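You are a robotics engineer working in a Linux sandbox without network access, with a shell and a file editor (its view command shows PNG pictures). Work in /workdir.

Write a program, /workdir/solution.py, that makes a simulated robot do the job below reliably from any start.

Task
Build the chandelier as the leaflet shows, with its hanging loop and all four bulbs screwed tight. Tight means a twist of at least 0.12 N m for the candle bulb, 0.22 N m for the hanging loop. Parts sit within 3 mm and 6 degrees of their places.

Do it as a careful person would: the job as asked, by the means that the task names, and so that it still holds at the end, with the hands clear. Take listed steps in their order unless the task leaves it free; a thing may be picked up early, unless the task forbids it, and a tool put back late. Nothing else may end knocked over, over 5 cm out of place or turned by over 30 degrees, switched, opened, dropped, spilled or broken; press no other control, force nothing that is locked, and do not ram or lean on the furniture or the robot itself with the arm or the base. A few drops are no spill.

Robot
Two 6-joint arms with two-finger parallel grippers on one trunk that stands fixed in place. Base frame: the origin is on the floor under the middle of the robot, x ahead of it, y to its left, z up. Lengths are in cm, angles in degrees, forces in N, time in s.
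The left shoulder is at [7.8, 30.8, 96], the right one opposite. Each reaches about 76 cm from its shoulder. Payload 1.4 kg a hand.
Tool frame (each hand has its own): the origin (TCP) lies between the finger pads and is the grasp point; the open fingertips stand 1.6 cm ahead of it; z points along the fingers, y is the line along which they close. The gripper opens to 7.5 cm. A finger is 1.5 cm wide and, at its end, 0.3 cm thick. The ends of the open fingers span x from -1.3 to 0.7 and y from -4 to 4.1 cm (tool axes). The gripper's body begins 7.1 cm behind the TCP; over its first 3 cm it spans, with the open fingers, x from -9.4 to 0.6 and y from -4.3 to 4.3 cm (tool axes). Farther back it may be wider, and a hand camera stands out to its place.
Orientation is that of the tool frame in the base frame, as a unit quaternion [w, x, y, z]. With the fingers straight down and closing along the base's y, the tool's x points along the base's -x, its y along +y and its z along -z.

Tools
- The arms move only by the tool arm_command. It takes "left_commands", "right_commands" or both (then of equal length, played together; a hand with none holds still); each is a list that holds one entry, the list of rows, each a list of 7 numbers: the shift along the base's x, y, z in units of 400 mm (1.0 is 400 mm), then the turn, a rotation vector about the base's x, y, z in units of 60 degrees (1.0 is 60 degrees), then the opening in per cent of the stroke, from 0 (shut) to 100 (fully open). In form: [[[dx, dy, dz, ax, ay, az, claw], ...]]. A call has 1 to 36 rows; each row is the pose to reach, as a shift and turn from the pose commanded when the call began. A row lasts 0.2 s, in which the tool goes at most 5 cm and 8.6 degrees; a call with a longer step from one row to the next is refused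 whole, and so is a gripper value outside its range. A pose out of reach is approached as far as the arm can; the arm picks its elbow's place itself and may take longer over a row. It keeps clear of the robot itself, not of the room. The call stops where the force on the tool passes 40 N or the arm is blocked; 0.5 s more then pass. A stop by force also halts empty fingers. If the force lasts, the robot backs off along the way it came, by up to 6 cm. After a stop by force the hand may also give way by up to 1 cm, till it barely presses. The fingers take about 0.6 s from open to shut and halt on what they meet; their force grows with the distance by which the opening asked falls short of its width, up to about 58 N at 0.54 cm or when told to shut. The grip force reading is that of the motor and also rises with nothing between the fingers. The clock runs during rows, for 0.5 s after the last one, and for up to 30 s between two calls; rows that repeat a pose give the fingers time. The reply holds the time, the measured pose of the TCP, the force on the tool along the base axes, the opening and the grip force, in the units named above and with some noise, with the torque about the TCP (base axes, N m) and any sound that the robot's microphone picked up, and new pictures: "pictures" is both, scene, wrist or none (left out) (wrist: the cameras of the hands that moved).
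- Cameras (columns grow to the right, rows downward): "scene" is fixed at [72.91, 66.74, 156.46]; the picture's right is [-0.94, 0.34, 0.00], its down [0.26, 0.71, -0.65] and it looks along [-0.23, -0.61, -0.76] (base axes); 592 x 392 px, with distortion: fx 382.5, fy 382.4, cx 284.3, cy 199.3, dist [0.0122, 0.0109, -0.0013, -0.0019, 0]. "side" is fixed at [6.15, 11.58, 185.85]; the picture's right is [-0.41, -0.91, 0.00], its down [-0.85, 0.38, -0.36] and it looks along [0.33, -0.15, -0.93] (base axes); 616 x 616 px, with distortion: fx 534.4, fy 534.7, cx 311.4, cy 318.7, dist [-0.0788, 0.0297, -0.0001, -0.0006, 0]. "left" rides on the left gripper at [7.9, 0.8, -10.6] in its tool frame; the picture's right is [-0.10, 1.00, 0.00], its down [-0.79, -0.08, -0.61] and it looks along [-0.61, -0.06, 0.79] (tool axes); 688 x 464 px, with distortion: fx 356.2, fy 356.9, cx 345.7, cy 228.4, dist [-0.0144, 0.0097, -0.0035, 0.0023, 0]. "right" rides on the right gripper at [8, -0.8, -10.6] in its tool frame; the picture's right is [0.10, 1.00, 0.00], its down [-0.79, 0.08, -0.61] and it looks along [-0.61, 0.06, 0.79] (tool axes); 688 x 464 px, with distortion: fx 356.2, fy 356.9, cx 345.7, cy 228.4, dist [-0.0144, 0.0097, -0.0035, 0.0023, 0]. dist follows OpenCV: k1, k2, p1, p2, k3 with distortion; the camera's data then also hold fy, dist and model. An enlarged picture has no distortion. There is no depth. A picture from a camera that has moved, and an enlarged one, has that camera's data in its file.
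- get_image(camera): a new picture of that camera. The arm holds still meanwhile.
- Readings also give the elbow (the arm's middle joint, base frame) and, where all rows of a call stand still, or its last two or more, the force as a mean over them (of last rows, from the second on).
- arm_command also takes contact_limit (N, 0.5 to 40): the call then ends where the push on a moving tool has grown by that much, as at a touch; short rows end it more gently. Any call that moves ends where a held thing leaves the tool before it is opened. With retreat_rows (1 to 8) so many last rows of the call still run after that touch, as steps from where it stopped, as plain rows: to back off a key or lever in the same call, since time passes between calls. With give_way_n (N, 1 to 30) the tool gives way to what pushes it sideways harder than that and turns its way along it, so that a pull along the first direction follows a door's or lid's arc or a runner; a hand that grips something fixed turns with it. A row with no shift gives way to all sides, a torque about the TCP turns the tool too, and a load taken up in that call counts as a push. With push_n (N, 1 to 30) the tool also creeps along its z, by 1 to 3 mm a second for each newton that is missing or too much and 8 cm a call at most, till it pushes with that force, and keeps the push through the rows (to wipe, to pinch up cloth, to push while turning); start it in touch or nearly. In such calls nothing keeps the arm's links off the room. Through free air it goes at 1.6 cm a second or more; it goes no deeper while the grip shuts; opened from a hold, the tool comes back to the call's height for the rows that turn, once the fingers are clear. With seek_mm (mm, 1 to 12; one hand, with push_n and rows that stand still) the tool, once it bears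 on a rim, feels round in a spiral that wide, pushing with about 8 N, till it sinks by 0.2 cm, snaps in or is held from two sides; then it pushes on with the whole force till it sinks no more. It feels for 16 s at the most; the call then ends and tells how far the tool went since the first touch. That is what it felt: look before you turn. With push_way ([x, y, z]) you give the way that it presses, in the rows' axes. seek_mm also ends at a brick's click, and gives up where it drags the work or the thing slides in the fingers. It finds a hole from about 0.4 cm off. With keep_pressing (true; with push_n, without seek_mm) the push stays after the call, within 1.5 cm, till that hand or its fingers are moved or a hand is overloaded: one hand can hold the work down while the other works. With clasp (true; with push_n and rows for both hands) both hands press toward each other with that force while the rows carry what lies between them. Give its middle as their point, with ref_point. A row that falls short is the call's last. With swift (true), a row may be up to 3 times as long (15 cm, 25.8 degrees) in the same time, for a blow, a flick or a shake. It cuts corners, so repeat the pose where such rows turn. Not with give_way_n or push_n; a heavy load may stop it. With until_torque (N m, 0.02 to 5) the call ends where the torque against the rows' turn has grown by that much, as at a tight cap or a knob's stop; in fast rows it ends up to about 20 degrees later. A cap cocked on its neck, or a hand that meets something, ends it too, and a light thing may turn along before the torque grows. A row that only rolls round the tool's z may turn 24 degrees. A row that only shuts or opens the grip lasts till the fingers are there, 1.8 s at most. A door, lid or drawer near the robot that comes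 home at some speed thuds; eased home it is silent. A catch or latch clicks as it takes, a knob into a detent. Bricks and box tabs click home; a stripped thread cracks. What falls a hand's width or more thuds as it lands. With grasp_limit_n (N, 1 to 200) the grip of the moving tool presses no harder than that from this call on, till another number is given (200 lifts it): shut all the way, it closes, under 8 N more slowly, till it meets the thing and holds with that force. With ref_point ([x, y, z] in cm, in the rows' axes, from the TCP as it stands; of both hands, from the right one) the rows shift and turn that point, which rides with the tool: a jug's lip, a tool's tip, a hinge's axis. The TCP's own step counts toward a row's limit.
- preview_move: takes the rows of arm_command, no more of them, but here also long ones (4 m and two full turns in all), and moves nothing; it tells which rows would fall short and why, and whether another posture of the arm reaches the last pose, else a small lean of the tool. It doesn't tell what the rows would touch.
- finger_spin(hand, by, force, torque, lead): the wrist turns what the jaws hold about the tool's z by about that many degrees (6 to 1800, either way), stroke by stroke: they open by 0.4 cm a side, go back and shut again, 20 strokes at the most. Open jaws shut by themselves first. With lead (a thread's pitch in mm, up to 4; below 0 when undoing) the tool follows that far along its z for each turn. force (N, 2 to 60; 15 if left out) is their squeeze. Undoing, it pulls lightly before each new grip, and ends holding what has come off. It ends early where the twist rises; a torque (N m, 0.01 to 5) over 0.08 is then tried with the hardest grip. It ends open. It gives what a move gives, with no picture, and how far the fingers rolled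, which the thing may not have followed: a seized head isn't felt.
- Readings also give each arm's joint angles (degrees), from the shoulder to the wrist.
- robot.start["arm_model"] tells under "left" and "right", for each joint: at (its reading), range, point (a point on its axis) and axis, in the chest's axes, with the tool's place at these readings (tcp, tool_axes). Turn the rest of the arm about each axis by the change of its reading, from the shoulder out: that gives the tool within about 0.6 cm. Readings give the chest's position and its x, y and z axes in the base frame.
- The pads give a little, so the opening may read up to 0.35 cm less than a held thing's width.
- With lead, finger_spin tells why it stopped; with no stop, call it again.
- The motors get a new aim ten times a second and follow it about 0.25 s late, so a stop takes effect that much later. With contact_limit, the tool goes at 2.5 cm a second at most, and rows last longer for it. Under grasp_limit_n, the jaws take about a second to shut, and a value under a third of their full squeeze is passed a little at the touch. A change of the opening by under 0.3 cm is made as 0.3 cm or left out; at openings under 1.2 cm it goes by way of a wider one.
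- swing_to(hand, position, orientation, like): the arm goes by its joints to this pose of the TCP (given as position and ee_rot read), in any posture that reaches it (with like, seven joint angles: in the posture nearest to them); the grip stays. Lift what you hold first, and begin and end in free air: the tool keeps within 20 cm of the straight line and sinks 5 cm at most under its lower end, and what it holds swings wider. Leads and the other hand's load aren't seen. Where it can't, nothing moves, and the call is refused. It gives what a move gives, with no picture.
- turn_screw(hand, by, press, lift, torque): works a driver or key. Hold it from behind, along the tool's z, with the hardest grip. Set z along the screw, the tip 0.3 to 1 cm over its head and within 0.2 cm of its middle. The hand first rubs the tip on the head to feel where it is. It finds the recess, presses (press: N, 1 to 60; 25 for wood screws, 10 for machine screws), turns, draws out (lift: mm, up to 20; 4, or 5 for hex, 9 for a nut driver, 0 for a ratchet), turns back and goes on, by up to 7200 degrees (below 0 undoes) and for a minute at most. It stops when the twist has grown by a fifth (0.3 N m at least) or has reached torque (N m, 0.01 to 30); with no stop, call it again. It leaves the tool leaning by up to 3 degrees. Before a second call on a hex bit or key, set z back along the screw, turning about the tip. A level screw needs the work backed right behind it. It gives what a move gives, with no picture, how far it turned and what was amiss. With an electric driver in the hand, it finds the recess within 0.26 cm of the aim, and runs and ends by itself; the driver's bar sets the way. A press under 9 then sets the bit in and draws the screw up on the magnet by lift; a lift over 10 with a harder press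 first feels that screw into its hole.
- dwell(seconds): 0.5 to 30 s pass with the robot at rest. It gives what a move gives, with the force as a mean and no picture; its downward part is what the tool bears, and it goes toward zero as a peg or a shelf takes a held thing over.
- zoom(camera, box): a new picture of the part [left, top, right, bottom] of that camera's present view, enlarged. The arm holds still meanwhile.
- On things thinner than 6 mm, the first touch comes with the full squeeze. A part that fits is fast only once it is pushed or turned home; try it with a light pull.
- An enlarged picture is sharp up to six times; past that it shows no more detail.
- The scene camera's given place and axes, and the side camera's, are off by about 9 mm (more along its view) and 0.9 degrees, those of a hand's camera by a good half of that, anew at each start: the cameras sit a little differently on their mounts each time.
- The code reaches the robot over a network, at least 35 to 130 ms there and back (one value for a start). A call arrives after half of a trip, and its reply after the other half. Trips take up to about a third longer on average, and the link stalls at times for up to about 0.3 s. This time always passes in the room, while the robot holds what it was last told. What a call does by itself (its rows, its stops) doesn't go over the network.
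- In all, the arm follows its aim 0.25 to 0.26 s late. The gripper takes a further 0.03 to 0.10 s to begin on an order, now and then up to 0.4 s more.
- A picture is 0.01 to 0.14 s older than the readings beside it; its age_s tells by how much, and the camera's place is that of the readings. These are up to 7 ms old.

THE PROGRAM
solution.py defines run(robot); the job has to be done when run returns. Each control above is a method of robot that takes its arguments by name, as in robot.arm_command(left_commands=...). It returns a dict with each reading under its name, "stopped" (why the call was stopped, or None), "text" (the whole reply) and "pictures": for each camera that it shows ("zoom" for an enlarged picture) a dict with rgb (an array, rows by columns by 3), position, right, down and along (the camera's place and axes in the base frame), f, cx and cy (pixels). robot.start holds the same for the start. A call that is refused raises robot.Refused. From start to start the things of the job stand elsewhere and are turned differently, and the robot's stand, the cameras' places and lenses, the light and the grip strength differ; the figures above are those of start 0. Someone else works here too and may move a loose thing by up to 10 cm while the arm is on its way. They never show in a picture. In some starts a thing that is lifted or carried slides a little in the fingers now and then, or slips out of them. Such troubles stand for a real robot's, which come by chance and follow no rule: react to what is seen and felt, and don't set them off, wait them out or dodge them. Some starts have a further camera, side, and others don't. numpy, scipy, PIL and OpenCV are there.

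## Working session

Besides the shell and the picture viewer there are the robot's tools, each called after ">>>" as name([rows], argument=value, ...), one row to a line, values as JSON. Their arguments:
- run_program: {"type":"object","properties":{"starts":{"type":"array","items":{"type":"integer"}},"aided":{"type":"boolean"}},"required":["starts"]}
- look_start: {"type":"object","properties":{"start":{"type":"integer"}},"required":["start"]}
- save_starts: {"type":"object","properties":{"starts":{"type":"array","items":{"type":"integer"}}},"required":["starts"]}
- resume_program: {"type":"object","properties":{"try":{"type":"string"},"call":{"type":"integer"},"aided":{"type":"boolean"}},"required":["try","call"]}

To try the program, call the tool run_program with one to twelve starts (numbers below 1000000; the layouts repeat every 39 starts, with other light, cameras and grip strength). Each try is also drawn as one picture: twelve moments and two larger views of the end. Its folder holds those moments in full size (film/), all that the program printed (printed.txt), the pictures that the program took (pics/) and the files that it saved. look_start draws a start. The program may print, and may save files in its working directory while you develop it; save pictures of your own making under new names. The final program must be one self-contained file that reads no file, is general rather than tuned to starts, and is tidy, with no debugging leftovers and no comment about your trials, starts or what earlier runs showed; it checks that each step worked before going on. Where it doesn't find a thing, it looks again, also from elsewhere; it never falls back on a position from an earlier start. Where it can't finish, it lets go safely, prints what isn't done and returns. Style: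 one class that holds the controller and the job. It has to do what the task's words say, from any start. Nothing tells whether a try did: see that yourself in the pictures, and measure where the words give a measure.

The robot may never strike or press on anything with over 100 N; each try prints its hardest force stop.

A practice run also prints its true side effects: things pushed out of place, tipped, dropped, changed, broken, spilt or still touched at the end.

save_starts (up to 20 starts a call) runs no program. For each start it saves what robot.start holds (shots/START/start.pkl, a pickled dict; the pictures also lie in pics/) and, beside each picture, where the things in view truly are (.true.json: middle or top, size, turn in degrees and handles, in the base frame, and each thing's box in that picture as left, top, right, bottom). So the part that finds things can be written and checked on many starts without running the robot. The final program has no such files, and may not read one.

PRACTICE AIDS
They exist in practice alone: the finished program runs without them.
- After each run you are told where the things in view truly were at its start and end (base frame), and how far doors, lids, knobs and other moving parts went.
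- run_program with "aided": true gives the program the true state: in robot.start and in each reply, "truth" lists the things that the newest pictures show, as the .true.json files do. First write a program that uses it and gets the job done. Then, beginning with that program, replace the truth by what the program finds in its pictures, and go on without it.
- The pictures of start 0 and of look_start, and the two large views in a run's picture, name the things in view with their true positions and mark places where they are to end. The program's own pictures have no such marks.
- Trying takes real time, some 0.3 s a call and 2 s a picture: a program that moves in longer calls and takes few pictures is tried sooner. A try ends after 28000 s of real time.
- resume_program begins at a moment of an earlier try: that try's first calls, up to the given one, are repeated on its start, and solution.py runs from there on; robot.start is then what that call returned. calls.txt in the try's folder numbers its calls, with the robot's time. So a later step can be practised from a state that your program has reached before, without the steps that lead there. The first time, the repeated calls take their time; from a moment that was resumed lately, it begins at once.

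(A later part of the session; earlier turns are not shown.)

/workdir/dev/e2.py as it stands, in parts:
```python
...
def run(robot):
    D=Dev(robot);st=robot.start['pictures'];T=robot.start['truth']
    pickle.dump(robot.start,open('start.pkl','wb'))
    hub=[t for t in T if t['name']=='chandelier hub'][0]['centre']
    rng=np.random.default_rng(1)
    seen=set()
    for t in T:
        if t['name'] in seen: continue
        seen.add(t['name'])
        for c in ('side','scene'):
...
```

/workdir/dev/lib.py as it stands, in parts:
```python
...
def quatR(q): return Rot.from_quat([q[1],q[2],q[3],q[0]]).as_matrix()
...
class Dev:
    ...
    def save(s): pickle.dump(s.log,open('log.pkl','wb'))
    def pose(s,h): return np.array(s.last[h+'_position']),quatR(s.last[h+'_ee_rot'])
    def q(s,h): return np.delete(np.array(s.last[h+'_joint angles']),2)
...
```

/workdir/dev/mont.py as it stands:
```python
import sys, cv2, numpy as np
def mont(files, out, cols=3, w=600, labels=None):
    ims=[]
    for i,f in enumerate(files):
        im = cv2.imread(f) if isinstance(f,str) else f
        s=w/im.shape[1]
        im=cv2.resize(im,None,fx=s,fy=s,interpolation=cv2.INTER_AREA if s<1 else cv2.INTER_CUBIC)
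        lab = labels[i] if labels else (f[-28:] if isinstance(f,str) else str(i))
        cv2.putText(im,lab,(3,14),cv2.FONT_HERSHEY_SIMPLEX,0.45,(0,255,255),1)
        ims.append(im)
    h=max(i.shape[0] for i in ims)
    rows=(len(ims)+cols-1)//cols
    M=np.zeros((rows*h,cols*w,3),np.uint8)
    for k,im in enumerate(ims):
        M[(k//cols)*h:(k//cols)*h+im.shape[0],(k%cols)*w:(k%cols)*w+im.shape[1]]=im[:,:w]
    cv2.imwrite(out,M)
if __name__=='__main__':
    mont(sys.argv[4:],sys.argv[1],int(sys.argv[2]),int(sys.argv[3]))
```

View /workdir/dev/m1.png

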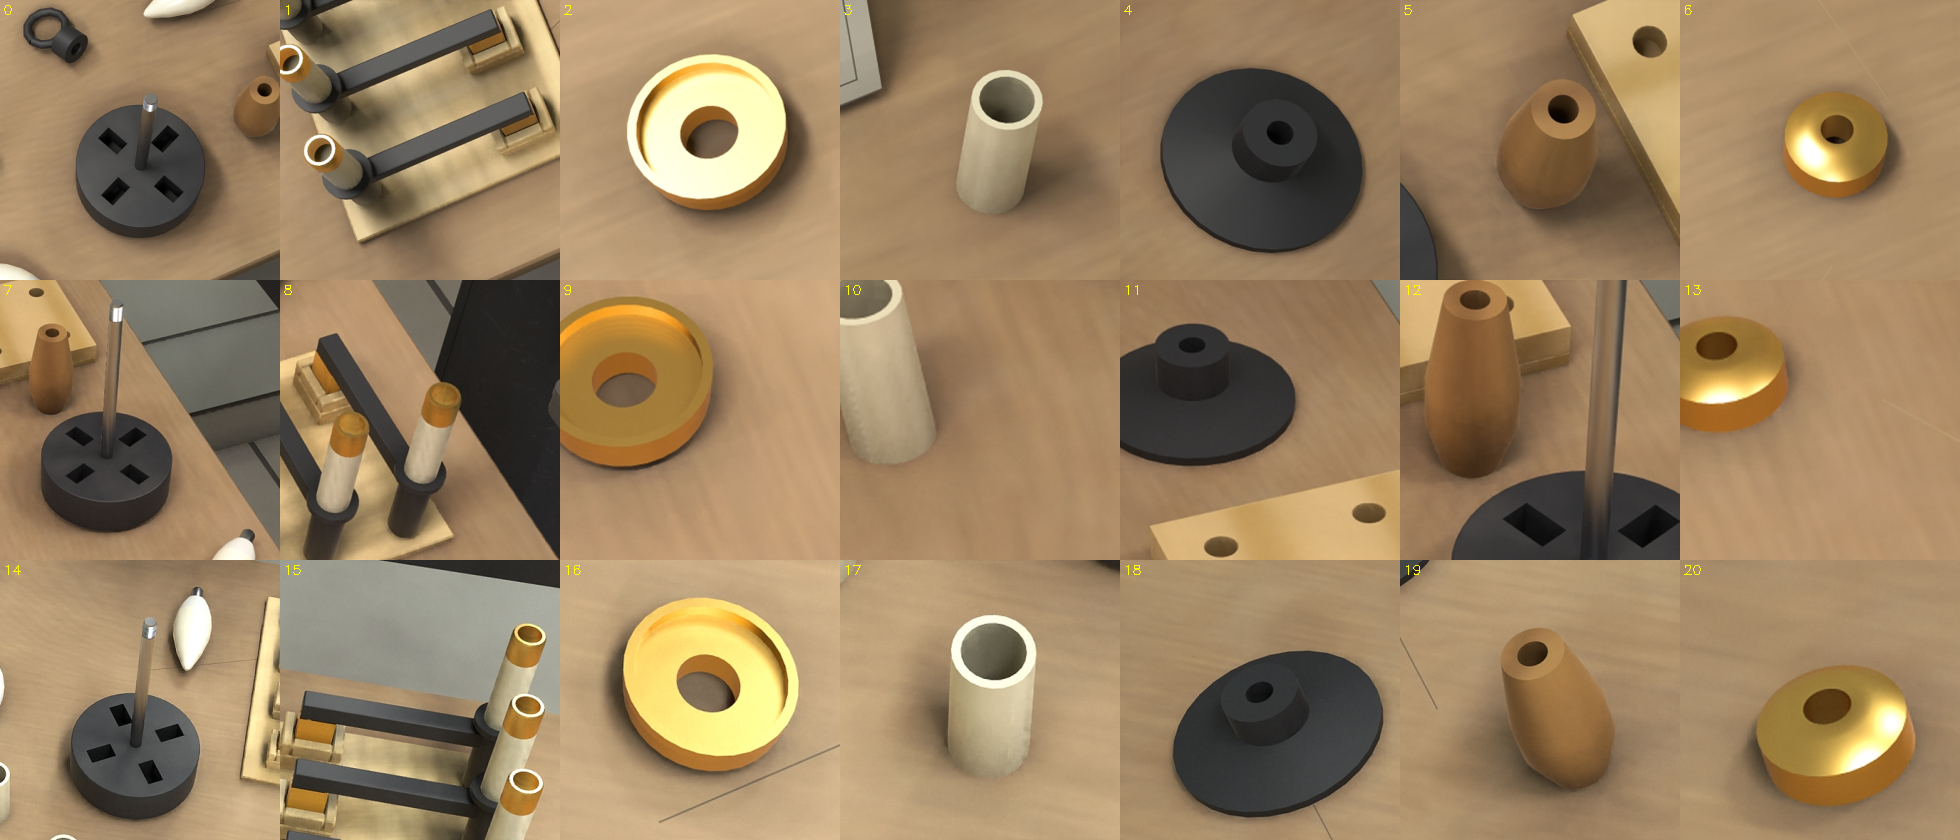

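```bash
mkdir -p /workdir/src; cd /workdir; cat > src/a_geom.py <<'EOF'
import itertools
from types import SimpleNamespace as Record

import cv2
import numpy as np
from scipy.spatial import ConvexHull
from scipy.spatial.transform import Rotation

# ---------------------------------------------------------------- poses

X, Y, Z = np.eye(3)
DOWN = np.diag([-1.0, 1.0, -1.0])


def turn(vector):
    """Rotation matrix of a rotation vector in degrees."""
    return cv2.Rodrigues(np.radians(np.asarray(vector, float)))[0]


def turn_of(matrix):
    """Rotation vector in degrees of a rotation matrix."""
    return np.degrees(Rotation.from_matrix(matrix[:3, :3]).as_rotvec())


def pose(place=(0, 0, 0), axes=None):
    result = np.eye(4)
    result[:3, 3] = place
    if axes is not None:
        result[:3, :3] = axes
    return result


def inverse(frame):
    return pose(-frame[:3, :3].T @ frame[:3, 3], frame[:3, :3].T)


def carry(frame, points):
    return np.asarray(points, float) @ frame[:3, :3].T + frame[:3, 3]


def nudge(frame, step):
    """Shift a frame by step[:3] and turn it about its own origin by step[3:], both in outer axes."""
    return pose(frame[:3, 3] + step[:3], turn(step[3:]) @ frame[:3, :3])


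def gap(frame, reference):
    """The step that nudges the reference onto the frame."""
    return np.r_[frame[:3, 3] - reference[:3, 3], turn_of(frame[:3, :3] @ reference[:3, :3].T)]


def length(vector):
    return float(np.linalg.norm(vector))


def unit(vectors):
    vectors = np.asarray(vectors, float)
    return vectors / np.maximum(np.linalg.norm(vectors, axis=-1, keepdims=True), 1e-12)


def heading(vector):
    return float(np.degrees(np.arctan2(vector[1], vector[0])))


def wrap(angle, period=360.0):
    return (angle + period / 2) % period - period / 2


def swing(start, end):
    """The least rotation that takes one direction to another."""
    axis = np.cross(start, end)
    return turn(unit(axis) * np.degrees(np.arctan2(length(axis), np.dot(start, end))))


EOF
cat > src/b_shape.py <<'EOF'
# ---------------------------------------------------------------- shapes

CELL = 0.025
RAY_STEPS = np.cumsum(np.r_[0.06, np.linspace(0.06, 0.45, 44)])


def ring(radius, z, count=None):
    """Edge samples (point, tangent, way out of the material) of a circle about z."""
    count = count or int(np.clip(round(radius) * 12 + 24, 28, 84))
    angle = np.arange(count) * 2 * np.pi / count
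    out = np.c_[np.cos(angle), np.sin(angle), np.zeros(count)]
    return np.c_[radius * out + z * Z, np.cross(Z, out), out]


def line(start, end, out, count):
    share = (np.arange(count)[:, None] + 0.7) / (count + 0.4)
    start, end = np.asarray(start, float), np.asarray(end, float)
    return np.c_[start + share * (end - start), np.tile(np.r_[unit(end - start), out], (count, 1))]


def lathe(profile, creases, frame=None):
    """A solid of revolution. Its (r, z) profile runs anticlockwise; creases number its sharp corners."""
    frame = np.eye(4) if frame is None else frame
    profile = np.array(profile, float)
    sides = np.roll(profile, -1, 0) - profile
    normals = unit(np.c_[sides[:, 1], -sides[:, 0]])
    edges, flanks = [np.zeros((0, 9))], []
    for i in creases:
        edge = ring(*profile[i])
        out = unit(normals[i] + normals[i - 1])
        edge[:, 6:] = out[0] * edge[:, 6:] + out[1] * Z
        edges.append(edge)
    for corner, side, normal in zip(profile, sides, normals):
        if abs(normal[0]) > 0.2 and corner[0] + side[0] / 2 > 1e-6:
            count = int(np.clip(round(length(side) * 3), 1, 24))
            flanks += [np.r_[corner + side * (k + 0.5) / count, normal] for k in range(count)]
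    low = profile[:, 1].min() - 2 * CELL
    cells = (profile - [0, low]) / CELL
    mask = np.zeros((int(cells[:, 1].max()) + 4, int(cells[:, 0].max()) + 4), np.uint8)
    cv2.fillPoly(mask, [np.round(cells * 16).astype(np.int32)], 1, shift=4)
    edges = np.vstack(edges)
    edges = np.c_[carry(frame, edges[:, :3]), edges[:, 3:6] @ frame[:3, :3].T, edges[:, 6:] @ frame[:3, :3].T]
    body = Record(frame=frame, back=inverse(frame), flanks=np.array(flanks), low=low, mask=mask > 0, profile=profile)
    return Record(edges=edges, lathes=[body], hulls=[])


def hull(corners):
    """A convex solid that hides and bumps, without edges to look for."""
    corners = np.array(corners, float)
    planes = ConvexHull(corners).equations
    planes = planes[np.unique(planes.round(4), axis=0, return_index=True)[1]]
    return Record(edges=np.zeros((0, 9)), lathes=[], hulls=[Record(planes=planes, corners=corners)])


def box(low, high, spacing=0.4):
    corners = np.array(list(itertools.product(*zip(low, high))), float)
    signs = np.array(list(itertools.product((-1, 1), repeat=3)))
    edges = []
    for a, b in itertools.combinations(range(8), 2):
        if np.abs(signs[a] - signs[b]).sum() == 2:
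            count = int(np.clip(round(length(corners[a] - corners[b]) / spacing), 3, 24))
            edges.append(line(corners[a], corners[b], unit(signs[a] + signs[b]), count))
    return Record(edges=np.vstack(edges), lathes=[], hulls=hull(corners).hulls)


def marks(*edges, frame=None):
    """Edges drawn on a face: the rim of a pocket or a change of colour."""
    frame = np.eye(4) if frame is None else frame
    edges = np.vstack(edges)
    edges = np.c_[carry(frame, edges[:, :3]), edges[:, 3:6] @ frame[:3, :3].T, edges[:, 6:] @ frame[:3, :3].T]
    return Record(edges=edges, lathes=[], hulls=[])


def union(*shapes):
    return Record(edges=np.vstack([s.edges for s in shapes]),
                  lathes=[body for s in shapes for body in s.lathes],
                  hulls=[body for s in shapes for body in s.hulls])


def hides(shape, points, eye):
    """Which points the shape hides from the eye, all in the shape's frame."""
    hidden = np.zeros(len(points), bool)
    for body in shape.hulls:
        depth = points @ body.planes[:, :3].T + body.planes[:, 3]
        rate = (eye - points) @ body.planes[:, :3].T
        cross = -depth / np.where(np.abs(rate) < 1e-9, 1e-9, rate)
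        hidden |= np.where(rate < 0, cross, 0).max(1).clip(0) < np.where(rate >= 0, cross, 1).min(1).clip(None, 1)
    for body in shape.lathes:
        start = carry(body.back, points)
        way = unit(carry(body.back, eye) - start)
        radius, height = body.mask.shape[1] * CELL, body.mask.shape[0] * CELL
        flat = np.maximum((way[:, :2] ** 2).sum(1), 1e-9)
        nearest = -(start[:, :2] * way[:, :2]).sum(1) / flat
        inside = radius ** 2 - ((start[:, :2] + nearest[:, None] * way[:, :2]) ** 2).sum(1)
        half = np.sqrt(np.maximum(inside, 0) / flat)
        slope = np.where(np.abs(way[:, 2]) < 1e-9, 1e-9, way[:, 2])
        ends = np.sort((body.low + np.array([0, height]) - start[:, 2:]) / slope[:, None], 1)
        enter = np.maximum(np.maximum(nearest - half, ends[:, 0]), 0)
        leave = np.minimum(nearest + half, ends[:, 1])
        some = np.flatnonzero((leave > enter) & ~hidden)
        along = enter[some, None] + (leave - enter)[some, None] * np.linspace(0.01, 0.99, 40)
        probe = start[some, None] + along[..., None] * way[some, None]
        column = np.minimum(np.hypot(probe[..., 0], probe[..., 1]) / CELL + 0.5, body.mask.shape[1] - 1).astype(int)
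        row = np.clip((probe[..., 2] - body.low) / CELL + 0.5, 0, body.mask.shape[0] - 1).astype(int)
        hidden[some] = body.mask[row, column].any(1)
    return hidden


def contour(shape, eye):
    """Points on the shape's edges and outline, the normals of their planes of sight, and which are seen."""
    edges = shape.edges
    points, outs = [edges[:, :3]], [edges[:, 6:]]
    normals = [unit(np.cross(edges[:, 3:6], edges[:, :3] - eye))]
    valid = [np.ones(len(edges), bool)]
    for body in shape.lathes:
        local = carry(body.back, eye)
        r, z, nr, nz = body.flanks.T
        cosine = (nr * r - nz * (local[2] - z)) / (nr * max(length(local[:2]), 1e-6))
        for sign in (1, -1):
            angle = np.arctan2(local[1], local[0]) + sign * np.arccos(np.clip(cosine, -1, 1))
            c, s = np.cos(angle), np.sin(angle)
            normal = np.c_[nr * c, nr * s, nz] @ body.frame[:3, :3].T
            points.append(carry(body.frame, np.c_[r * c, r * s, z]))
            normals.append(normal)
            outs.append(normal)
            valid.append(np.abs(cosine) < 0.98)
    points, normals, outs, valid = map(np.concatenate, (points, normals, outs, valid))
    normals *= np.where((normals * outs).sum(1) < 0, -1, 1)[:, None]
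    valid[valid] = ~hides(shape, (points + 0.05 * outs)[valid], eye)
    return points, normals, valid


EOF
cat > src/c_see.py <<'EOF'
# ---------------------------------------------------------------- pictures

CHANNELS = np.array([[0.33, 0.45, 0.22], [0.9, -0.9, 0.0], [0.4, 0.4, -0.8]], np.float32)


def view_of(picture):
    """A picture as an ideal pinhole view in lightness and two colour differences."""
    rgb = picture["rgb"]
    f, cx, cy = picture["f"], picture["cx"], picture["cy"]
    if picture.get("dist") is not None:
        lens = np.array([[f, 0, cx], [0, picture.get("fy", f), cy], [0, 0, 1]])
        ideal = np.array([[f, 0, cx], [0, f, cy], [0, 0, 1]])
        maps = cv2.initUndistortRectifyMap(lens, np.array(picture["dist"], float), None, ideal,
                                           rgb.shape[1::-1], cv2.CV_32FC1)
        rgb = cv2.remap(rgb, *maps, cv2.INTER_CUBIC, borderMode=cv2.BORDER_REPLICATE)
    u, _, v = np.linalg.svd(np.array([picture["right"], picture["down"], picture["along"]], float).T)
    tones = cv2.GaussianBlur(rgb.astype(np.float32), (0, 0), 0.8) @ CHANNELS.T
    return Record(rgb=rgb, tones=tones, f=f, centre=np.array([cx, cy]), size=np.array(rgb.shape[1::-1]),
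                  frame=pose(picture["position"], u @ v), blockers=[], maps={})


def project(view, points):
    """Pixels and depths of points given in the frame that the view's pose is given in."""
    local = carry(inverse(view.frame), points)
    depth = np.maximum(local[..., 2], 0.5)
    return view.centre + view.f * local[..., :2] / depth[..., None], local[..., 2]


def ground(view, pixels, z):
    """Where the rays through the pixels come down to the height z."""
    pixels = np.asarray(pixels, float)
    rays = np.concatenate([(pixels - view.centre) / view.f, np.ones(pixels.shape[:-1] + (1,))], -1)
    rays = rays @ view.frame[:3, :3].T
    eye = view.frame[:3, 3]
    return eye + rays * ((z - eye[2]) / np.minimum(rays[..., 2:], -1e-3))


def in_sight(view, points, own=None, border=4):
    """Which points lie in the picture and behind none of the view's blockers."""
    pixels, depth = project(view, points)
    seen = (depth > 2) & (pixels > border).all(1) & (pixels < view.size - 1 - border).all(1)
    for blocker in view.blockers:
        if blocker is not own and seen.any():
            back = inverse(blocker.frame)
            seen[seen] = ~hides(blocker.shape, carry(back, points[seen]), carry(back, view.frame[:3, 3]))
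    return seen


def outline(view, shape, frame, own=None):
    """The visible edge samples of a shape at a pose: their places in the shape, pixels and normals."""
    points, normals, valid = contour(shape, carry(inverse(frame), view.frame[:3, 3]))
    valid[valid] = in_sight(view, carry(frame, points[valid]), own)
    pixels, depth = project(view, carry(frame, points[valid]))
    across = unit((normals[valid] @ frame[:3, :3].T @ view.frame[:3, :3])[:, :2])
    return Record(points=points[valid], pixels=pixels, across=across, depth=depth, valid=valid)


def sample(image, pixels):
    pixels = np.asarray(pixels, np.float32)
    return cv2.remap(image, pixels[..., 0], pixels[..., 1], cv2.INTER_LINEAR, borderMode=cv2.BORDER_REPLICATE)


def snap(view, drawn, reach):
    """For each drawn sample, the offset to the likeliest edge within reach (pixels) and its clearness (0 to 1)."""
    stride = max(0.5, reach / 10)
    count = int(np.ceil(reach / stride)) + 2
    offsets = np.arange(-count, count + 1) * stride
    tones = blurred(view, stride * 0.9)
    pixels = drawn.pixels[:, None] + offsets[None, :, None] * drawn.across[:, None]
    along = (drawn.across @ [[0, 1], [-1, 0]])[:, None] * max(1.5, stride * 1.5)
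    profile = (sample(tones, pixels) + sample(tones, pixels + along) + sample(tones, pixels - along)) / 3
    slope = np.linalg.norm(profile[:, 2:] - profile[:, :-2], axis=2) / (2 * stride)
    clear = slope * max(1.0, stride) / (profile[:, 1:-1, 0] + 40) / 0.02
    clear = clear ** 2 / (1 + clear ** 2)
    middle = slope[:, 1:-1]
    peaks = (middle >= slope[:, 2:]) & (middle > slope[:, :-2])
    nearness = np.exp(-0.5 * (offsets[2:-2] / (0.6 * reach)) ** 2)
    best = (peaks * np.sqrt(middle) * clear[:, 1:-1] * nearness).argmax(1)
    rows = np.arange(len(best))
    before, at, after = slope[rows, best], slope[rows, best + 1], slope[rows, best + 2]
    fraction = np.clip(0.5 * (before - after) / np.minimum(before - 2 * at + after, -1e-6), -0.5, 0.5)
    return offsets[best + 2] + fraction * stride, clear[rows, best + 1] * peaks[rows, best]


def blurred(view, sigma):
    level = int(round(np.log2(max(sigma, 0.5))))
    if level < 0:
        return view.tones
    if level not in view.maps:
        view.maps[level] = cv2.GaussianBlur(view.tones, (0, 0), 2.0 ** level)
    return view.maps[level]


def edge_maps(view, shrink):
    """How clear an edge the shrunken picture has at each pixel, for eight directions."""
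    key = ("edges", shrink)
    if key not in view.maps:
        tones = view.tones
        if shrink > 1:
            tones = cv2.resize(tones, None, fx=1 / shrink, fy=1 / shrink, interpolation=cv2.INTER_AREA)
        dx, dy = (cv2.Sobel(tones, cv2.CV_32F, k, 1 - k) / 8 / (tones[..., :1] + 40) for k in (1, 0))
        xx, xy, yy = (dx * dx).sum(2), (dx * dy).sum(2), (dy * dy).sum(2)
        power = xx + yy + 1e-9
        clear = power / (power + 0.025 ** 2)
        maps = []
        for angle in np.arange(8) * np.pi / 8:
            c, s = np.float32(np.cos(angle)), np.float32(np.sin(angle))
            agree = (c * c * xx + 2 * c * s * xy + s * s * yy) / power
            maps.append(clear * (agree ** 4 - 0.27))
        view.maps[key] = np.array(maps)
    return view.maps[key]


def slide(view, drawn, reach, shrink):
    """The shift in pixels that lays the drawn edges best on the picture's, and how well."""
    maps = edge_maps(view, shrink)
    reach = int(np.ceil(reach / shrink))
    maps = np.pad(maps, ((0, 0), (reach + 1, reach + 1), (reach + 1, reach + 1)))
    cells = np.round((drawn.pixels + 0.5) / shrink + 0.5).astype(int)
    ways = np.round(np.arctan2(drawn.across[:, 1], drawn.across[:, 0]) / np.pi * 8).astype(int) % 8
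    side = 2 * reach + 1
    score = np.zeros((side, side), np.float32)
    for (u, v), way in zip(cells, ways):
        score += maps[way, v:v + side, u:u + side]
    away = np.hypot(*np.mgrid[-reach:reach + 1, -reach:reach + 1]) / reach
    score = score / len(cells) * (1 - 0.2 * away ** 2)
    v, u = np.unravel_index(score.argmax(), score.shape)
    return np.array([u - reach, v - reach], float) * shrink, float(score.max())


def leverage(view, points, across, pivot):
    """How far the samples move along their normals (pixels) for a nudge about the pivot."""
    local = carry(inverse(view.frame), points)
    pull = np.c_[across, -(across * local[:, :2]).sum(1) / local[:, 2]] * (view.f / local[:, 2:])
    pull = pull @ view.frame[:3, :3].T
    return np.c_[pull, np.radians(np.cross(points - pivot, pull))]


EOF
cat > dev/shapes0.py <<'EOF'
P0=dict(hubR=5.1,hubH=3.6,stemR=0.48,stemH=18.4,slotC=2.9,slotL=1.1,slotW=0.65,
 cupR=2.65,cupR0=2.55,cupH=1.7,cupRi=2.3,cupF=1.0,cupB=0.98,
 slR=1.27,slRi=1.0,slH=5.2,
 covR=4.45,covE=0.35,covS=1.2,covB=1.7,covH=3.0,covI=0.55,
 colR0=1.2,colR1=1.9,colZ1=3.0,colR2=1.2,colH=7.8,colI=0.55,colRa=1.6,colRb=1.65,
 clR=1.85,clR0=1.85,clE=1.0,clH=1.6,clI=0.58,clT=0.9,
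 aX=9.55,aTubeR=0.85,aTop=12.2,aBore=0.6,aFlR=1.35,aFl0=5.1,aFl1=5.5,aFoot=0.85,aBarW=0.55,aBar0=3.6,aBar1=4.9,aEnd=-1.0,aCap=10.6,aTenW=0.55,aTenL=1.0)
def shapes(P):
    p=Record(**P);S={}
    slots=[]
    for k in range(4):
        c=[(p.slotC+a*p.slotL,b*p.slotW,p.hubH) for a,b in((-1,-1),(1,-1),(1,1),(-1,1))]
        slots.append(marks(*[line(c[i],c[(i+1)%4],Z,8 if i%2==0 else 5) for i in range(4)],frame=pose(axes=turn(Z*90*k))))
    S['chandelier hub']=union(lathe([(0,0),(p.hubR,0),(p.hubR,p.hubH),(0,p.hubH)],[1,2]),lathe([(0,p.hubH),(p.stemR,p.hubH),(p.stemR,p.stemH),(0,p.stemH)],[2]),*slots)
    S['candle cup']=lathe([(p.cupB,0),(p.cupR0,0),(p.cupR,p.cupH),(p.cupRi,p.cupH),(p.cupRi,p.cupF),(p.cupB,p.cupF)],[0,1,2,3,4,5])
    S['candle sleeve']=lathe([(p.slRi,0),(p.slR,0),(p.slR,p.slH),(p.slRi,p.slH)],[1,2,3])
    S['hub cover']=lathe([(p.covI,0),(p.covR,0),(p.covR,p.covE),(p.covB,p.covS),(p.covB,p.covH),(p.covI,p.covH)],[1,2,3,4,5])
    S['oak column']=lathe([(p.colI,0),(p.colR0,0),(p.colRa,p.colZ1/2),(p.colR1,p.colZ1),(p.colRb,(p.colZ1+p.colH)/2),(p.colR2,p.colH),(p.colI,p.colH)],[1,5,6])
    S['brass collar']=lathe([(p.clI,0),(p.clR0,0),(p.clR,p.clE),(p.clT,p.clH),(p.clI,p.clH)],[1,2,4])
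    f=pose([p.aX,0,0])
    S['chandelier arm']=union(lathe([(0,0),(p.aFoot,0),(p.aFoot,p.aFl0),(p.aFlR,p.aFl0),(p.aFlR,p.aFl1),(p.aTubeR,p.aFl1),(p.aTubeR,p.aTop),(p.aBore,p.aTop),(p.aBore,p.aTop-1.3),(0,p.aTop-1.3)],[1,3,4,5,6,7],f),
        marks(ring(p.aTubeR,p.aCap),frame=f),box((p.aEnd,-p.aBarW,p.aBar0),(p.aX,p.aBarW,p.aBar1)))
    return S
EOF
cat > dev/vis.py <<'EOF'
import pickle,sys,os,glob,json
for _f in ('a_geom','b_shape','c_see'): exec(open(f'/workdir/src/{_f}.py').read())
from mont import mont
np.set_printoptions(precision=2,suppress=True,linewidth=170)
def draw(view,items,scale=1,crop=None,col=(0,255,0)):
    im=view.rgb[:,:,::-1].copy()
    if scale!=1: im=cv2.resize(im,None,fx=scale,fy=scale,interpolation=cv2.INTER_CUBIC)
    allp=[]
    for sh,fr in items:
        d=outline(view,sh,fr);allp.append(d.pixels)
        for p in (d.pixels+0.5)*scale-0.5: cv2.circle(im,tuple(np.round(p*16).astype(int)),14,col,-1,cv2.LINE_AA,4)
    if crop:
        p=np.vstack(allp)*scale;c=(p.min(0)+p.max(0))/2;h=int((p.max(0)-p.min(0)).max()/2*crop)+4
        im=cv2.getRectSubPix(im,(2*h,2*h),(int(c[0])+.5,int(c[1])+.5))
    return im
EOF
cat > dev/meas1.py <<'EOF'
from vis import *
exec(open('shapes0.py').read())
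P=dict(P0)
if os.path.exists('P.json'): P.update(json.load(open('P.json')))
def tframe(t):
    fr=pose([*t['centre'][:2],t['foot_top_z'][0]],turn(Z*t['yaw']))
    if t['name']=='chandelier arm': fr=fr@pose([-4.95,0,0])
    return fr
V=[];cams={};objs={}
for s in (0,6,11):
    L=pickle.load(open(f'../runs/005_start{s}/log.pkl','rb'));T=pickle.load(open(f'../runs/005_start{s}/start.pkl','rb'))['truth']
    for e in L:
        if e['name']!='zoom': continue
        t=[t for t in T if t['name']==e['tag']][0];v=view_of(e['reply']['pictures']['zoom'])
        v.key=(s,e['args']['camera']);v.obj=(s,e['tag']);v.name=e['tag'];cams[v.key]=v.frame;objs[v.obj]=tframe(t);V.append(v)
    del L
pickle.dump((V,cams,objs),open('meas1.pkl','wb'))
S=shapes(P);objs0=dict(objs);cams0=dict(cams)
for k in cams:
    sh=[]
    for v in V:
        if v.key!=k: continue
        d=outline(v,S[v.name],objs[v.obj])
        if len(d.pixels)<10: continue
        s,sc=slide(v,d,2.8*v.f/d.depth.mean(),max(2,int(0.15*v.f/d.depth.mean())))
        sh.append(s/v.f);v.sh=s/v.f;print(k,v.name,np.degrees(s/v.f),round(sc,2))
    m=np.median(sh,0);cams[k]=cams[k]@pose(axes=turn(np.degrees([m[1],-m[0],0])))
keys=list(P);ck=list(cams);ok=list(objs)
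for it,reach in enumerate([.6,.5,.4,.3,.3,.25,.2,.2,.15,.15,.12,.1,.1,.08,.08]):
    S=shapes(P);n=len(keys)+6*len(ck)+6*len(ok);H=np.zeros((n,n));g=np.zeros(n)
    Sd=[shapes({**P,k:P[k]+1e-4}) for k in keys];rms=[]
    for v in V:
        v.frame=cams[v.key];fr=objs[v.obj];d=outline(v,S[v.name],fr)
        if len(d.pixels)<10: continue
        px=v.f/d.depth.mean();off,w=snap(v,d,reach*px);w=w/(1+(off/(reach*px*0.4))**2)**2/(0.03*px)**2
        J=np.zeros((len(off),n));W=carry(fr,d.points)
        i=len(keys)+6*ck.index(v.key);J[:,i:i+6]=-leverage(v,W,d.across,v.frame[:3,3])
        i=len(keys)+6*len(ck)+6*ok.index(v.obj);J[:,i:i+6]=leverage(v,W,d.across,fr[:3,3])
        if it>2:
          eye=carry(inverse(fr),v.frame[:3,3])
          for j,k in enumerate(keys):
            if np.array_equal(Sd[j][v.name].edges,S[v.name].edges) and all(np.array_equal(a.flanks,b.flanks) for a,b in zip(Sd[j][v.name].lathes,S[v.name].lathes)): continue
            pts=contour(Sd[j][v.name],eye)[0]
            if len(pts)!=len(d.valid): continue
            J[:,j]=((project(v,carry(fr,pts[d.valid]))[0]-d.pixels)*d.across).sum(1)/1e-4
        H+=J.T@(J*w[:,None]);g+=J.T@(w*off);rms.append(np.median(np.abs(off))/px)
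    for j,k in enumerate(keys): H[j,j]+=1/0.05**2+(1e9 if k in('stemH','aTop') else 0)
    for j,k in enumerate(ck):
        i=len(keys)+6*j;w=1/np.array([1,1,1,1,1,1.])**2;H[i:i+6,i:i+6]+=np.diag(w);g[i:i+6]+=w*gap(cams0[k],cams[k])
    for j,k in enumerate(ok):
        i=len(keys)+6*len(ck)+6*j;w=1/np.array([.03,.03,.003,.01,.01,.3])**2;H[i:i+6,i:i+6]+=np.diag(w);g[i:i+6]+=w*gap(objs0[k],objs[k])
    x=np.linalg.solve(H,g)
    for j,k in enumerate(keys): P[k]+=x[j]
    for j,k in enumerate(ck): cams[k]=nudge(cams[k],x[len(keys)+6*j:][:6])
    for j,k in enumerate(ok): objs[k]=nudge(objs[k],x[len(keys)+6*len(ck)+6*j:][:6])
    print(it,np.mean(rms).round(4),end='; ')
print({k:round(float(v),3) for k,v in P.items()})
for k in ck: print(k,gap(cams[k],cams0[k]))
json.dump(P,open('P.json','w'))
S=shapes(P);ims=[]
for v in V:
    v.frame=cams[v.key]
    if v.key in[(6,'scene'),(0,'side'),(11,'scene')]: ims.append(draw(v,[(S[v.name],objs[v.obj])],crop=1.15))
mont(ims[:14],'m1.png',5,390)
EOF
cd dev; time python3 meas1.py | tail -9
```

```text
(11, 'scene') oak column [ 0.71 -0.38] 0.42
(11, 'scene') brass collar [ 0.77 -0.39] 0.5
0 0.1346; 1 0.0816; 2 0.0609; 3 0.0489; 4 0.0329; 5 0.0255; 6 0.02; 7 0.0186; 8 0.0165; 9 0.0158; 10 0.0141; 11 0.0128; 12 0.0121; 13 0.011; 14 0.0107; {'hubR': 5.169, 'hubH': 3.563, 'stemR': 0.493, 'stemH': 18.4, 'slotC': 2.999, 'slotL': 1.029, 'slotW': 0.629, 'cupR': 2.645, 'cupR0': 2.321, 'cupH': 1.706, 'cupRi': 2.338, 'cupF': 1.208, 'cupB': 0.972, 'slR': 1.248, 'slRi': 0.967, 'slH': 5.18, 'covR': 4.391, 'covE': 0.386, 'covS': 1.298, 'covB': 1.598, 'covH': 2.997, 'covI': 0.569, 'colR0': 1.216, 'colR1': 2.017, 'colZ1': 2.916, 'colR2': 1.198, 'colH': 7.796, 'colI': 0.57, 'colRa': 1.736, 'colRb': 1.612, 'clR': 1.798, 'clR0': 1.801, 'clE': 1.087, 'clH':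 1.597, 'clI': 0.572, 'clT': 0.9, 'aX': 9.617, 'aTubeR': 0.874, 'aTop': 12.2, 'aBore': 0.624, 'aFlR': 1.348, 'aFl0': 5.177, 'aFl1': 5.575, 'aFoot': 0.89, 'aBarW': 0.579, 'aBar0': 3.686, 'aBar1': 4.767, 'aEnd': -0.968, 'aCap': 10.597, 'aTenW': 0.55, 'aTenL': 1.0}
(0, 'side') [ 0.07  0.02 -0.77 -0.04 -0.14  0.43]
(0, 'scene') [-1.   -0.18 -0.66  0.76  0.22 -0.69]
(6, 'side') [ 1.    0.31 -0.5  -0.17  0.97  0.22]
(6, 'scene') [ 0.56 -0.12  0.34 -0.15  0.08 -0.2 ]
(11, 'side') [ 0.27 -0.11  0.59 -0.4  -0.2   0.17]
(11, 'scene') [ 0.72  0.1  -0.11 -0.23 -0.49  0.26]
real	0m15.403s
user	0m22.809s
sys	0m0.922s
```

View /workdir/dev/m1.png

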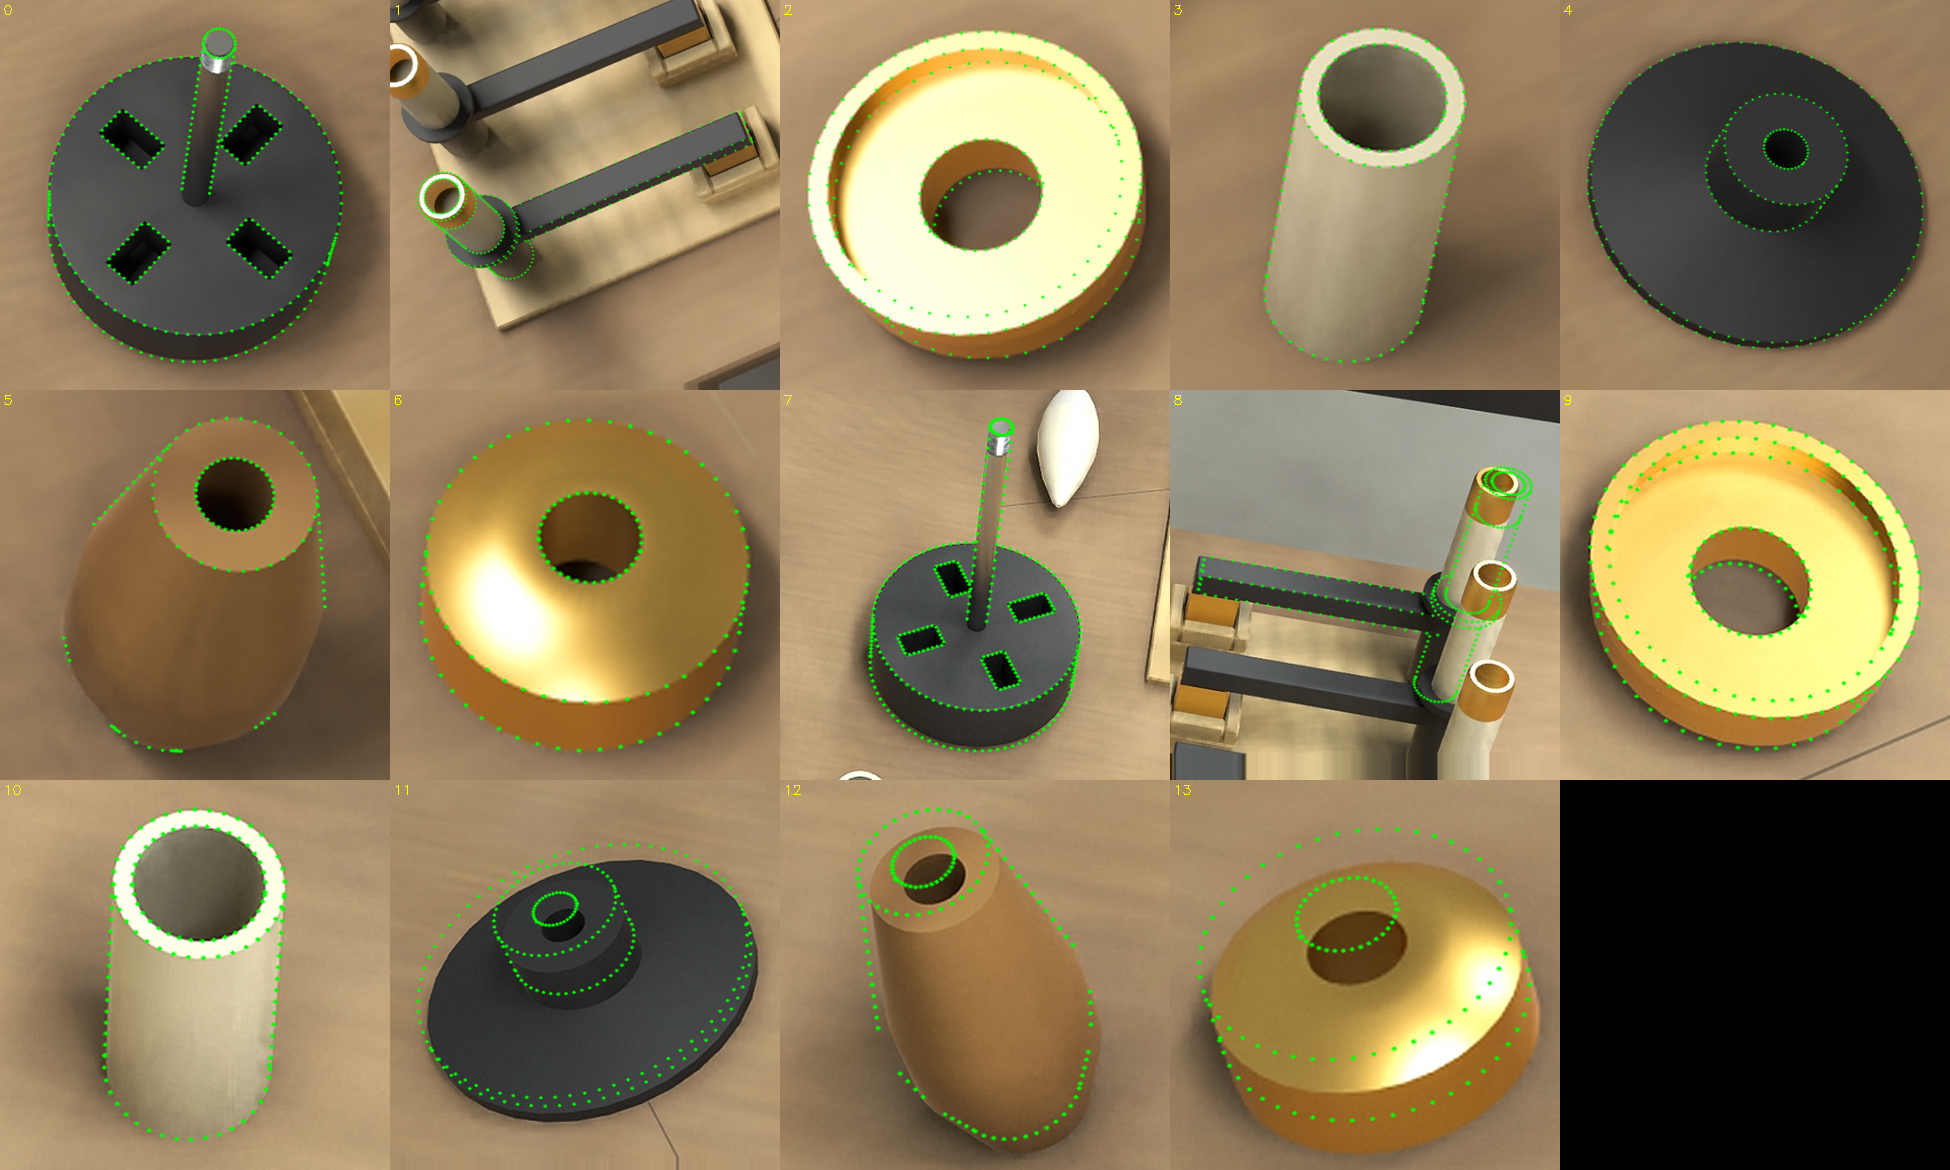

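```bash
cd /workdir; python3 - <<'EOF'
s=open('src/b_shape.py').read()
s=s.replace("""    low = profile[:, 1].min() - 2 * CELL""","""    for i in set(range(len(profile))) - set(creases):
        bend = np.degrees(np.arcsin(normals[i - 1, 0] * normals[i, 1] - normals[i - 1, 1] * normals[i, 0]))
        if profile[i, 0] > 0.2 and 6 < bend < 50:
            shares = np.linspace(0, 1, int(bend / 3) + 2)[1:-1]
            flanks += [np.r_[profile[i], unit(normals[i - 1] * (1 - k) + normals[i] * k)] for k in shares]
    low = profile[:, 1].min() - 2 * CELL""")
s=s.replace("RAY_STEPS = np.cumsum(np.r_[0.06, np.linspace(0.06, 0.45, 44)])\n","")
open('src/b_shape.py','w').write(s)
EOF
cd dev; cat > cal1.py <<'EOF'
from vis import *
from lib import quatR
exec(open('shapes0.py').read())
P=dict(P0);P.update(json.load(open('P.json')));S=shapes(P)
def tframe(t):
    fr=pose([*t['centre'][:2],t['foot_top_z'][0]],turn(Z*t['yaw']))
    if t['name']=='chandelier arm': fr=fr@pose([-4.95,0,0])
    return fr
def hand_blocker(tool):
    f=[hull([(x,s*y,z) for x,y,z in[(-1.4,3.6,1.7),(0.8,3.6,1.7),(0.8,4.2,1.7),(0.8,3.6,-7),(0.8,7,-7),(-7,3.6,-7),(-7,7,-7)]]) for s in(1,-1)]
    return Record(shape=union(*f,hull(list(itertools.product((-9.4,0.8),(-7,7),(-6.3,-12))))),frame=tool)
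def cat(ds): return Record(**{k:np.concatenate([getattr(d,k) for d in ds]) for k in('pixels','across','depth')})
def solve(v,items,fr0):
    best=None
    for roll in(-6,-3,0,3,6):
        v.frame=fr0@pose(axes=turn(Z*roll));v.blockers=[hand_blocker(v.frame@inverse(v.mount))]
        d=cat([outline(v,*it) for it in items]);
        if len(d.pixels)<100: return None
        s,sc=slide(v,d,50,4)
        if best is None or sc>best[0]: best=(sc,v.frame@pose(axes=turn(np.degrees([s[1],-s[0],0])/v.f*0.85)))
    v.frame=best[1]
    for reach in(12,10,8,8,6,6,4,4,3,3,2,2,1.5,1.5):
        v.blockers=[hand_blocker(v.frame@inverse(v.mount))];H=np.zeros((6,6));g=np.zeros(6);sc=[];n=0
        for sh,fr in items:
            d=outline(v,sh,fr)
            if len(d.pixels)<10: continue
            off,w=snap(v,d,reach);w=w/(1+(off/(reach*0.4))**2)**2
            J=-leverage(v,carry(fr,d.points),d.across,v.frame[:3,3]);H+=J.T@(J*w[:,None]);g+=J.T@(w*off);sc.append(w);n+=1
        if not n: return None
        v.frame=nudge(v.frame,np.linalg.solve(H+np.eye(6)*reach*3,g))
    return np.concatenate(sc).mean(),n
if __name__=='__main__':
  out=[];ims=[]
  for s in (0,6,11):
    L=pickle.load(open(f'../runs/005_start{s}/log.pkl','rb'));T=pickle.load(open(f'../runs/005_start{s}/start.pkl','rb'))['truth']
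    items=[(S[t['name']],tframe(t)) for t in T]
    for e in L:
        if e['name']!='get_image': continue
        h=e['args']['camera'];v=view_of(e['reply']['pictures'][h]);st=e['state']
        tool=pose(st[h+'_position'],quatR(st[h+'_ee_rot']));fr0=v.frame.copy();v.mount=inverse(tool)@fr0
        r=solve(v,items,fr0)
        if r is None: continue
        out.append(dict(s=s,h=h,tag=e['tag'],q=np.delete(st[h+'_joint angles'],2),tool=tool,cam0=fr0,cam=v.frame,score=r[0],n=r[1],force=st[h+'_force']))
        if len(out)%16==1: ims.append(draw(v,items))
  pickle.dump(out,open('cal1.pkl','wb'));mont(ims[:6],'m1.png',3,640)
  for o in out:
    if o['s']==0:
      tt=o['cam']@inverse(o['cam0'])@o['tool'];g=gap(tt,o['tool']);R=o['tool'][:3,:3]
      print(o['h'][0],o['tag'][0],o['q'].round(0),round(o['score'],2),o['n'],g,g[:3]@R,g[3:]@R)
EOF
time python3 cal1.py | head -46
```

```text
r c [21. 18. 81. 82. 90. 17.] 0.33 11 [ 0.13 -0.28 -0.18 -0.22 -2.46  1.65] [-0.11 -0.29  0.18] [ 0.41 -2.43 -1.66]
r h [22. 19. 80. 82. 90. 18.] 0.35 11 [ 0.13 -0.27 -0.31 -0.1  -2.54  1.61] [-0.11 -0.28  0.31] [ 0.29 -2.52 -1.62]
r h [22. 19. 80. 82. 90. 18.] 0.32 11 [ 0.07 -0.07 -0.03 -0.41 -2.41  1.84] [-0.07 -0.08  0.03] [ 0.58 -2.37 -1.85]
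r h [21. 20. 78. 82. 90. 17.] 0.43 12 [ 0.04 -0.18 -0.52  0.15 -2.66  1.79] [-0.03 -0.19  0.52] [ 0.03 -2.66 -1.8 ]
r h [21. 19. 80. 82. 90. 17.] 0.31 11 [ 0.12 -0.26 -0.05 -0.48 -2.38  1.63] [-0.1  -0.27  0.05] [ 0.68 -2.34 -1.62]
r c [  1.  17.  73.  76.  91. -77.] 0.43 11 [ 0.71  0.13  0.11 -0.43 -2.51  1.7 ] [-0.27 -0.68  0.07] [ 2.46 -0.52 -1.74]
r c [ 15. -19. 117.  67.  87.  62.] 0.44 10 [-0.42 -0.25 -0.35 -0.57 -2.89  1.38] [ 0.13 -0.54  0.21] [-1.83 -2.   -1.8 ]
r c [  1. -11. 111.  66.  92. -83.] 0.42 8 [ 0.75  0.15  0.12 -0.27 -2.44  1.74] [-0.22 -0.74  0.07] [ 2.46 -0.41 -1.7 ]
r c [ 48.  -8. 110.  48.  86.  73.] 0.45 10 [-0.48  0.32 -0.56 -0.03 -3.14  1.11] [ 0.62 -0.18  0.48] [-1.39 -1.98 -2.29]
r c [-6. 11. 90. 79. 90. 89.] 0.53 6 [-0.68  0.14 -0.28 -0.85 -2.23  1.72] [ 0.08 -0.69  0.29] [-2.28 -0.67 -1.73]
r h [-5. 11. 90. 79. 90. 90.] 0.53 6 [-0.66  0.05 -0.31 -0.83 -2.18  1.43] [-0.01 -0.66  0.31] [-2.24 -0.64 -1.44]
r h [-6. 11. 89. 79. 90. 89.] 0.53 6 [-0.66  0.15 -0.3  -0.81 -2.2   1.7 ] [ 0.09 -0.67  0.3 ] [-2.26 -0.61 -1.7 ]
r h [-6. 13. 87. 80. 90. 89.] 0.54 6 [-0.67  0.14 -0.32 -0.89 -2.22  1.64] [ 0.08 -0.68  0.33] [-2.28 -0.69 -1.65]
r h [-6. 12. 88. 80. 90. 89.] 0.54 6 [-0.67  0.16 -0.31 -0.81 -2.17  1.7 ] [ 0.1  -0.68  0.32] [-2.23 -0.63 -1.7 ]
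r c [ 32. -10. 111.  64.  90. -20.] 0.44 9 [ 0.63  0.22 -0.19  0.19 -2.78  1.41] [-0.5  -0.33  0.35] [ 1.69 -2.02 -1.68]
r c [  0. -24. 107.  82.  94. -68.] 0.41 14 [ 0.61 -0.12  0.1  -0.46 -2.74  1.49] [-0.13 -0.61  0.07] [ 2.66 -1.   -1.37]
r c [ 20.  33.  57.  75.  92. -84.] 0.4 10 [ 0.65  0.73  0.09 -0.2  -2.47  1.47] [-0.56 -0.8   0.13] [ 2.35  0.35 -1.63]
r c [ -2. -20. 110.  75.  89.  13.] 0.43 11 [-0.05 -0.7  -0.28 -0.88 -2.86  1.71] [-0.06 -0.71  0.24] [-0.32 -2.84 -1.93]
r c [44. 15. 80. 70. 88. 66.] 0.46 11 [-0.4   0.12 -0.69  0.09 -2.9   1.45] [ 0.47 -0.21  0.62] [-1.33 -2.21 -1.97]
r h [45. 16. 78. 71. 88. 68.] 0.46 11 [-0.42  0.14 -0.66  0.08 -2.84  1.41] [ 0.49 -0.19  0.6 ] [-1.28 -2.17 -1.94]
r h [44. 16. 79. 70. 88. 67.] 0.46 11 [-0.59  0.32 -0.68 -0.02 -2.85  1.67] [ 0.71 -0.09  0.63] [-1.21 -2.16 -2.19]
r h [43. 16. 78. 71. 88. 66.] 0.47 11 [-0.59  0.24 -0.66  0.03 -2.91  1.63] [ 0.68 -0.17  0.59] [-1.3  -2.18 -2.16]
r h [44. 16. 79. 71. 88. 66.] 0.47 11 [-0.43  0.15 -0.68 -0.   -2.82  1.43] [ 0.5  -0.18  0.62] [-1.2  -2.2  -1.93]
r c [  3. -17. 105.  62.  85.  90.] 0.42 6 [-0.64  0.3  -0.13 -1.52 -2.43  1.32] [ 0.35 -0.6  -0.17] [-2.18 -0.77 -2.16]
r c [ 14. -34. 127.  58.  98. -79.] 0.41 9 [ 0.67  0.31  0.63 -0.39 -2.44  1.41] [-0.3  -0.9  -0.22] [ 2.47 -0.34 -1.36]
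r c [ 39.  -2. 101.  67.  89.  24.] 0.42 14 [ 0.17  0.03 -0.46  0.18 -2.93  1.44] [-0.06 -0.07  0.48] [ 0.19 -2.68 -1.86]
r c [ 45.  -7. 104.  68.  92. -37.] 0.42 9 [ 0.51  0.82 -0.05  0.52 -2.46  1.5 ] [-0.86 -0.36  0.28] [ 2.06 -1.16 -1.73]
r c [ 28.  -9. 108.  52.  95. -66.] 0.41 10 [ 0.53  0.88  0.56 -0.35 -2.64  1.65] [-0.89 -0.75 -0.11] [ 2.37 -0.43 -2.01]
r h [ 30.  -9. 108.  52.  95. -65.] 0.42 10 [ 0.58  0.72  0.55 -0.27 -2.62  1.4 ] [-0.73 -0.78 -0.09] [ 2.38 -0.38 -1.76]
r h [ 28.  -9. 108.  52.  95. -66.] 0.41 10 [ 0.52  0.87  0.58 -0.31 -2.62  1.65] [-0.89 -0.75 -0.13] [ 2.35 -0.47 -1.98]
r h [ 27.  -8. 108.  51.  95. -67.] 0.42 10 [ 0.54  0.83  0.58 -0.39 -2.63  1.66] [-0.85 -0.77 -0.13] [ 2.36 -0.39 -2.02]
r h [ 28.  -9. 108.  51.  95. -67.] 0.43 10 [ 0.58  0.74  0.57 -0.34 -2.67  1.35] [-0.75 -0.79 -0.11] [ 2.43 -0.31 -1.75]
r c [  5.  12.  91.  63.  92. -82.] 0.41 8 [ 0.81  0.32  0.19 -0.31 -2.29  1.74] [-0.36 -0.81  0.02] [ 2.3  -0.29 -1.73]
r c [-15. -14. 100.  79.  93. -54.] 0.39 9 [ 0.49 -0.81 -0.12 -0.88 -2.5   1.93] [ 0.15 -0.89  0.32] [ 2.05 -1.84 -1.78]
r c [46. 15. 87. 63. 89. 75.] 0.48 10 [-0.47  0.03 -0.7   0.18 -2.85  1.52] [ 0.45 -0.38  0.61] [-1.63 -1.93 -2.02]
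r c [ 49. -10. 105.  55.  94. -60.] 0.44 8 [ 0.35  1.16  0.36  0.32 -2.58  1.43] [-1.03 -0.71  0.2 ] [ 2.2  -0.38 -1.95]
r c [ 15.  11.  79.  74.  92. -71.] 0.41 10 [ 0.66  0.56  0.15 -0.15 -2.58  1.79] [-0.61 -0.63  0.05] [ 2.47 -0.55 -1.86]
r h [ 16.  11.  78.  75.  92. -70.] 0.42 10 [ 0.68  0.41  0.07 -0.08 -2.6   1.53] [-0.46 -0.63  0.13] [ 2.5  -0.53 -1.61]
r h [ 15.  11.  78.  75.  92. -71.] 0.42 9 [ 0.68  0.57  0.1  -0.14 -2.61  1.76] [-0.62 -0.63  0.1 ] [ 2.51 -0.54 -1.83]
r h [ 14.  13.  76.  75.  92. -71.] 0.41 10 [ 0.64  0.54  0.09 -0.17 -2.65  1.72] [-0.59 -0.59  0.1 ] [ 2.56 -0.51 -1.8 ]
r h [ 15.  12.  78.  75.  92. -71.] 0.42 10 [ 0.68  0.41  0.07 -0.21 -2.6   1.54] [-0.46 -0.64  0.12] [ 2.52 -0.4  -1.62]
r c [13.  6. 79. 80. 88. 78.] 0.44 7 [-0.64  0.08 -0.31 -0.84 -2.67  1.37] [ 0.35 -0.6   0.15] [-2.07 -1.51 -1.77]
l c [ 17.   6.  79.  80.  92. -76.] 0.44 13 [-0.22  0.03 -0.42 -0.51  1.81  2.97] [ 0.03 -0.32  0.35] [ 1.69  0.2  -3.08]
l h [ 16.   6.  79.  80.  92. -78.] 0.45 12 [-0.28 -0.16 -0.45 -0.6   1.78  2.67] [-0.17 -0.37  0.37] [ 1.68  0.02 -2.8 ]
l h [ 17.   6.  79.  80.  92. -77.] 0.44 13 [-0.23  0.03 -0.43 -0.5   1.8   2.89] [ 0.02 -0.33  0.35] [ 1.7   0.16 -2.99]
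l h [ 17.   9.  76.  80.  92. -77.] 0.44 13 [-0.26 -0.12 -0.41 -0.48  1.81  2.75] [-0.12 -0.35  0.33] [ 1.7   0.15 -2.85]Exception ignored on flushing sys.stdout:
BrokenPipeError: [Errno 32] Broken pipe

real	2m1.358s
user	2m1.957s
sys	0m0.696s
```

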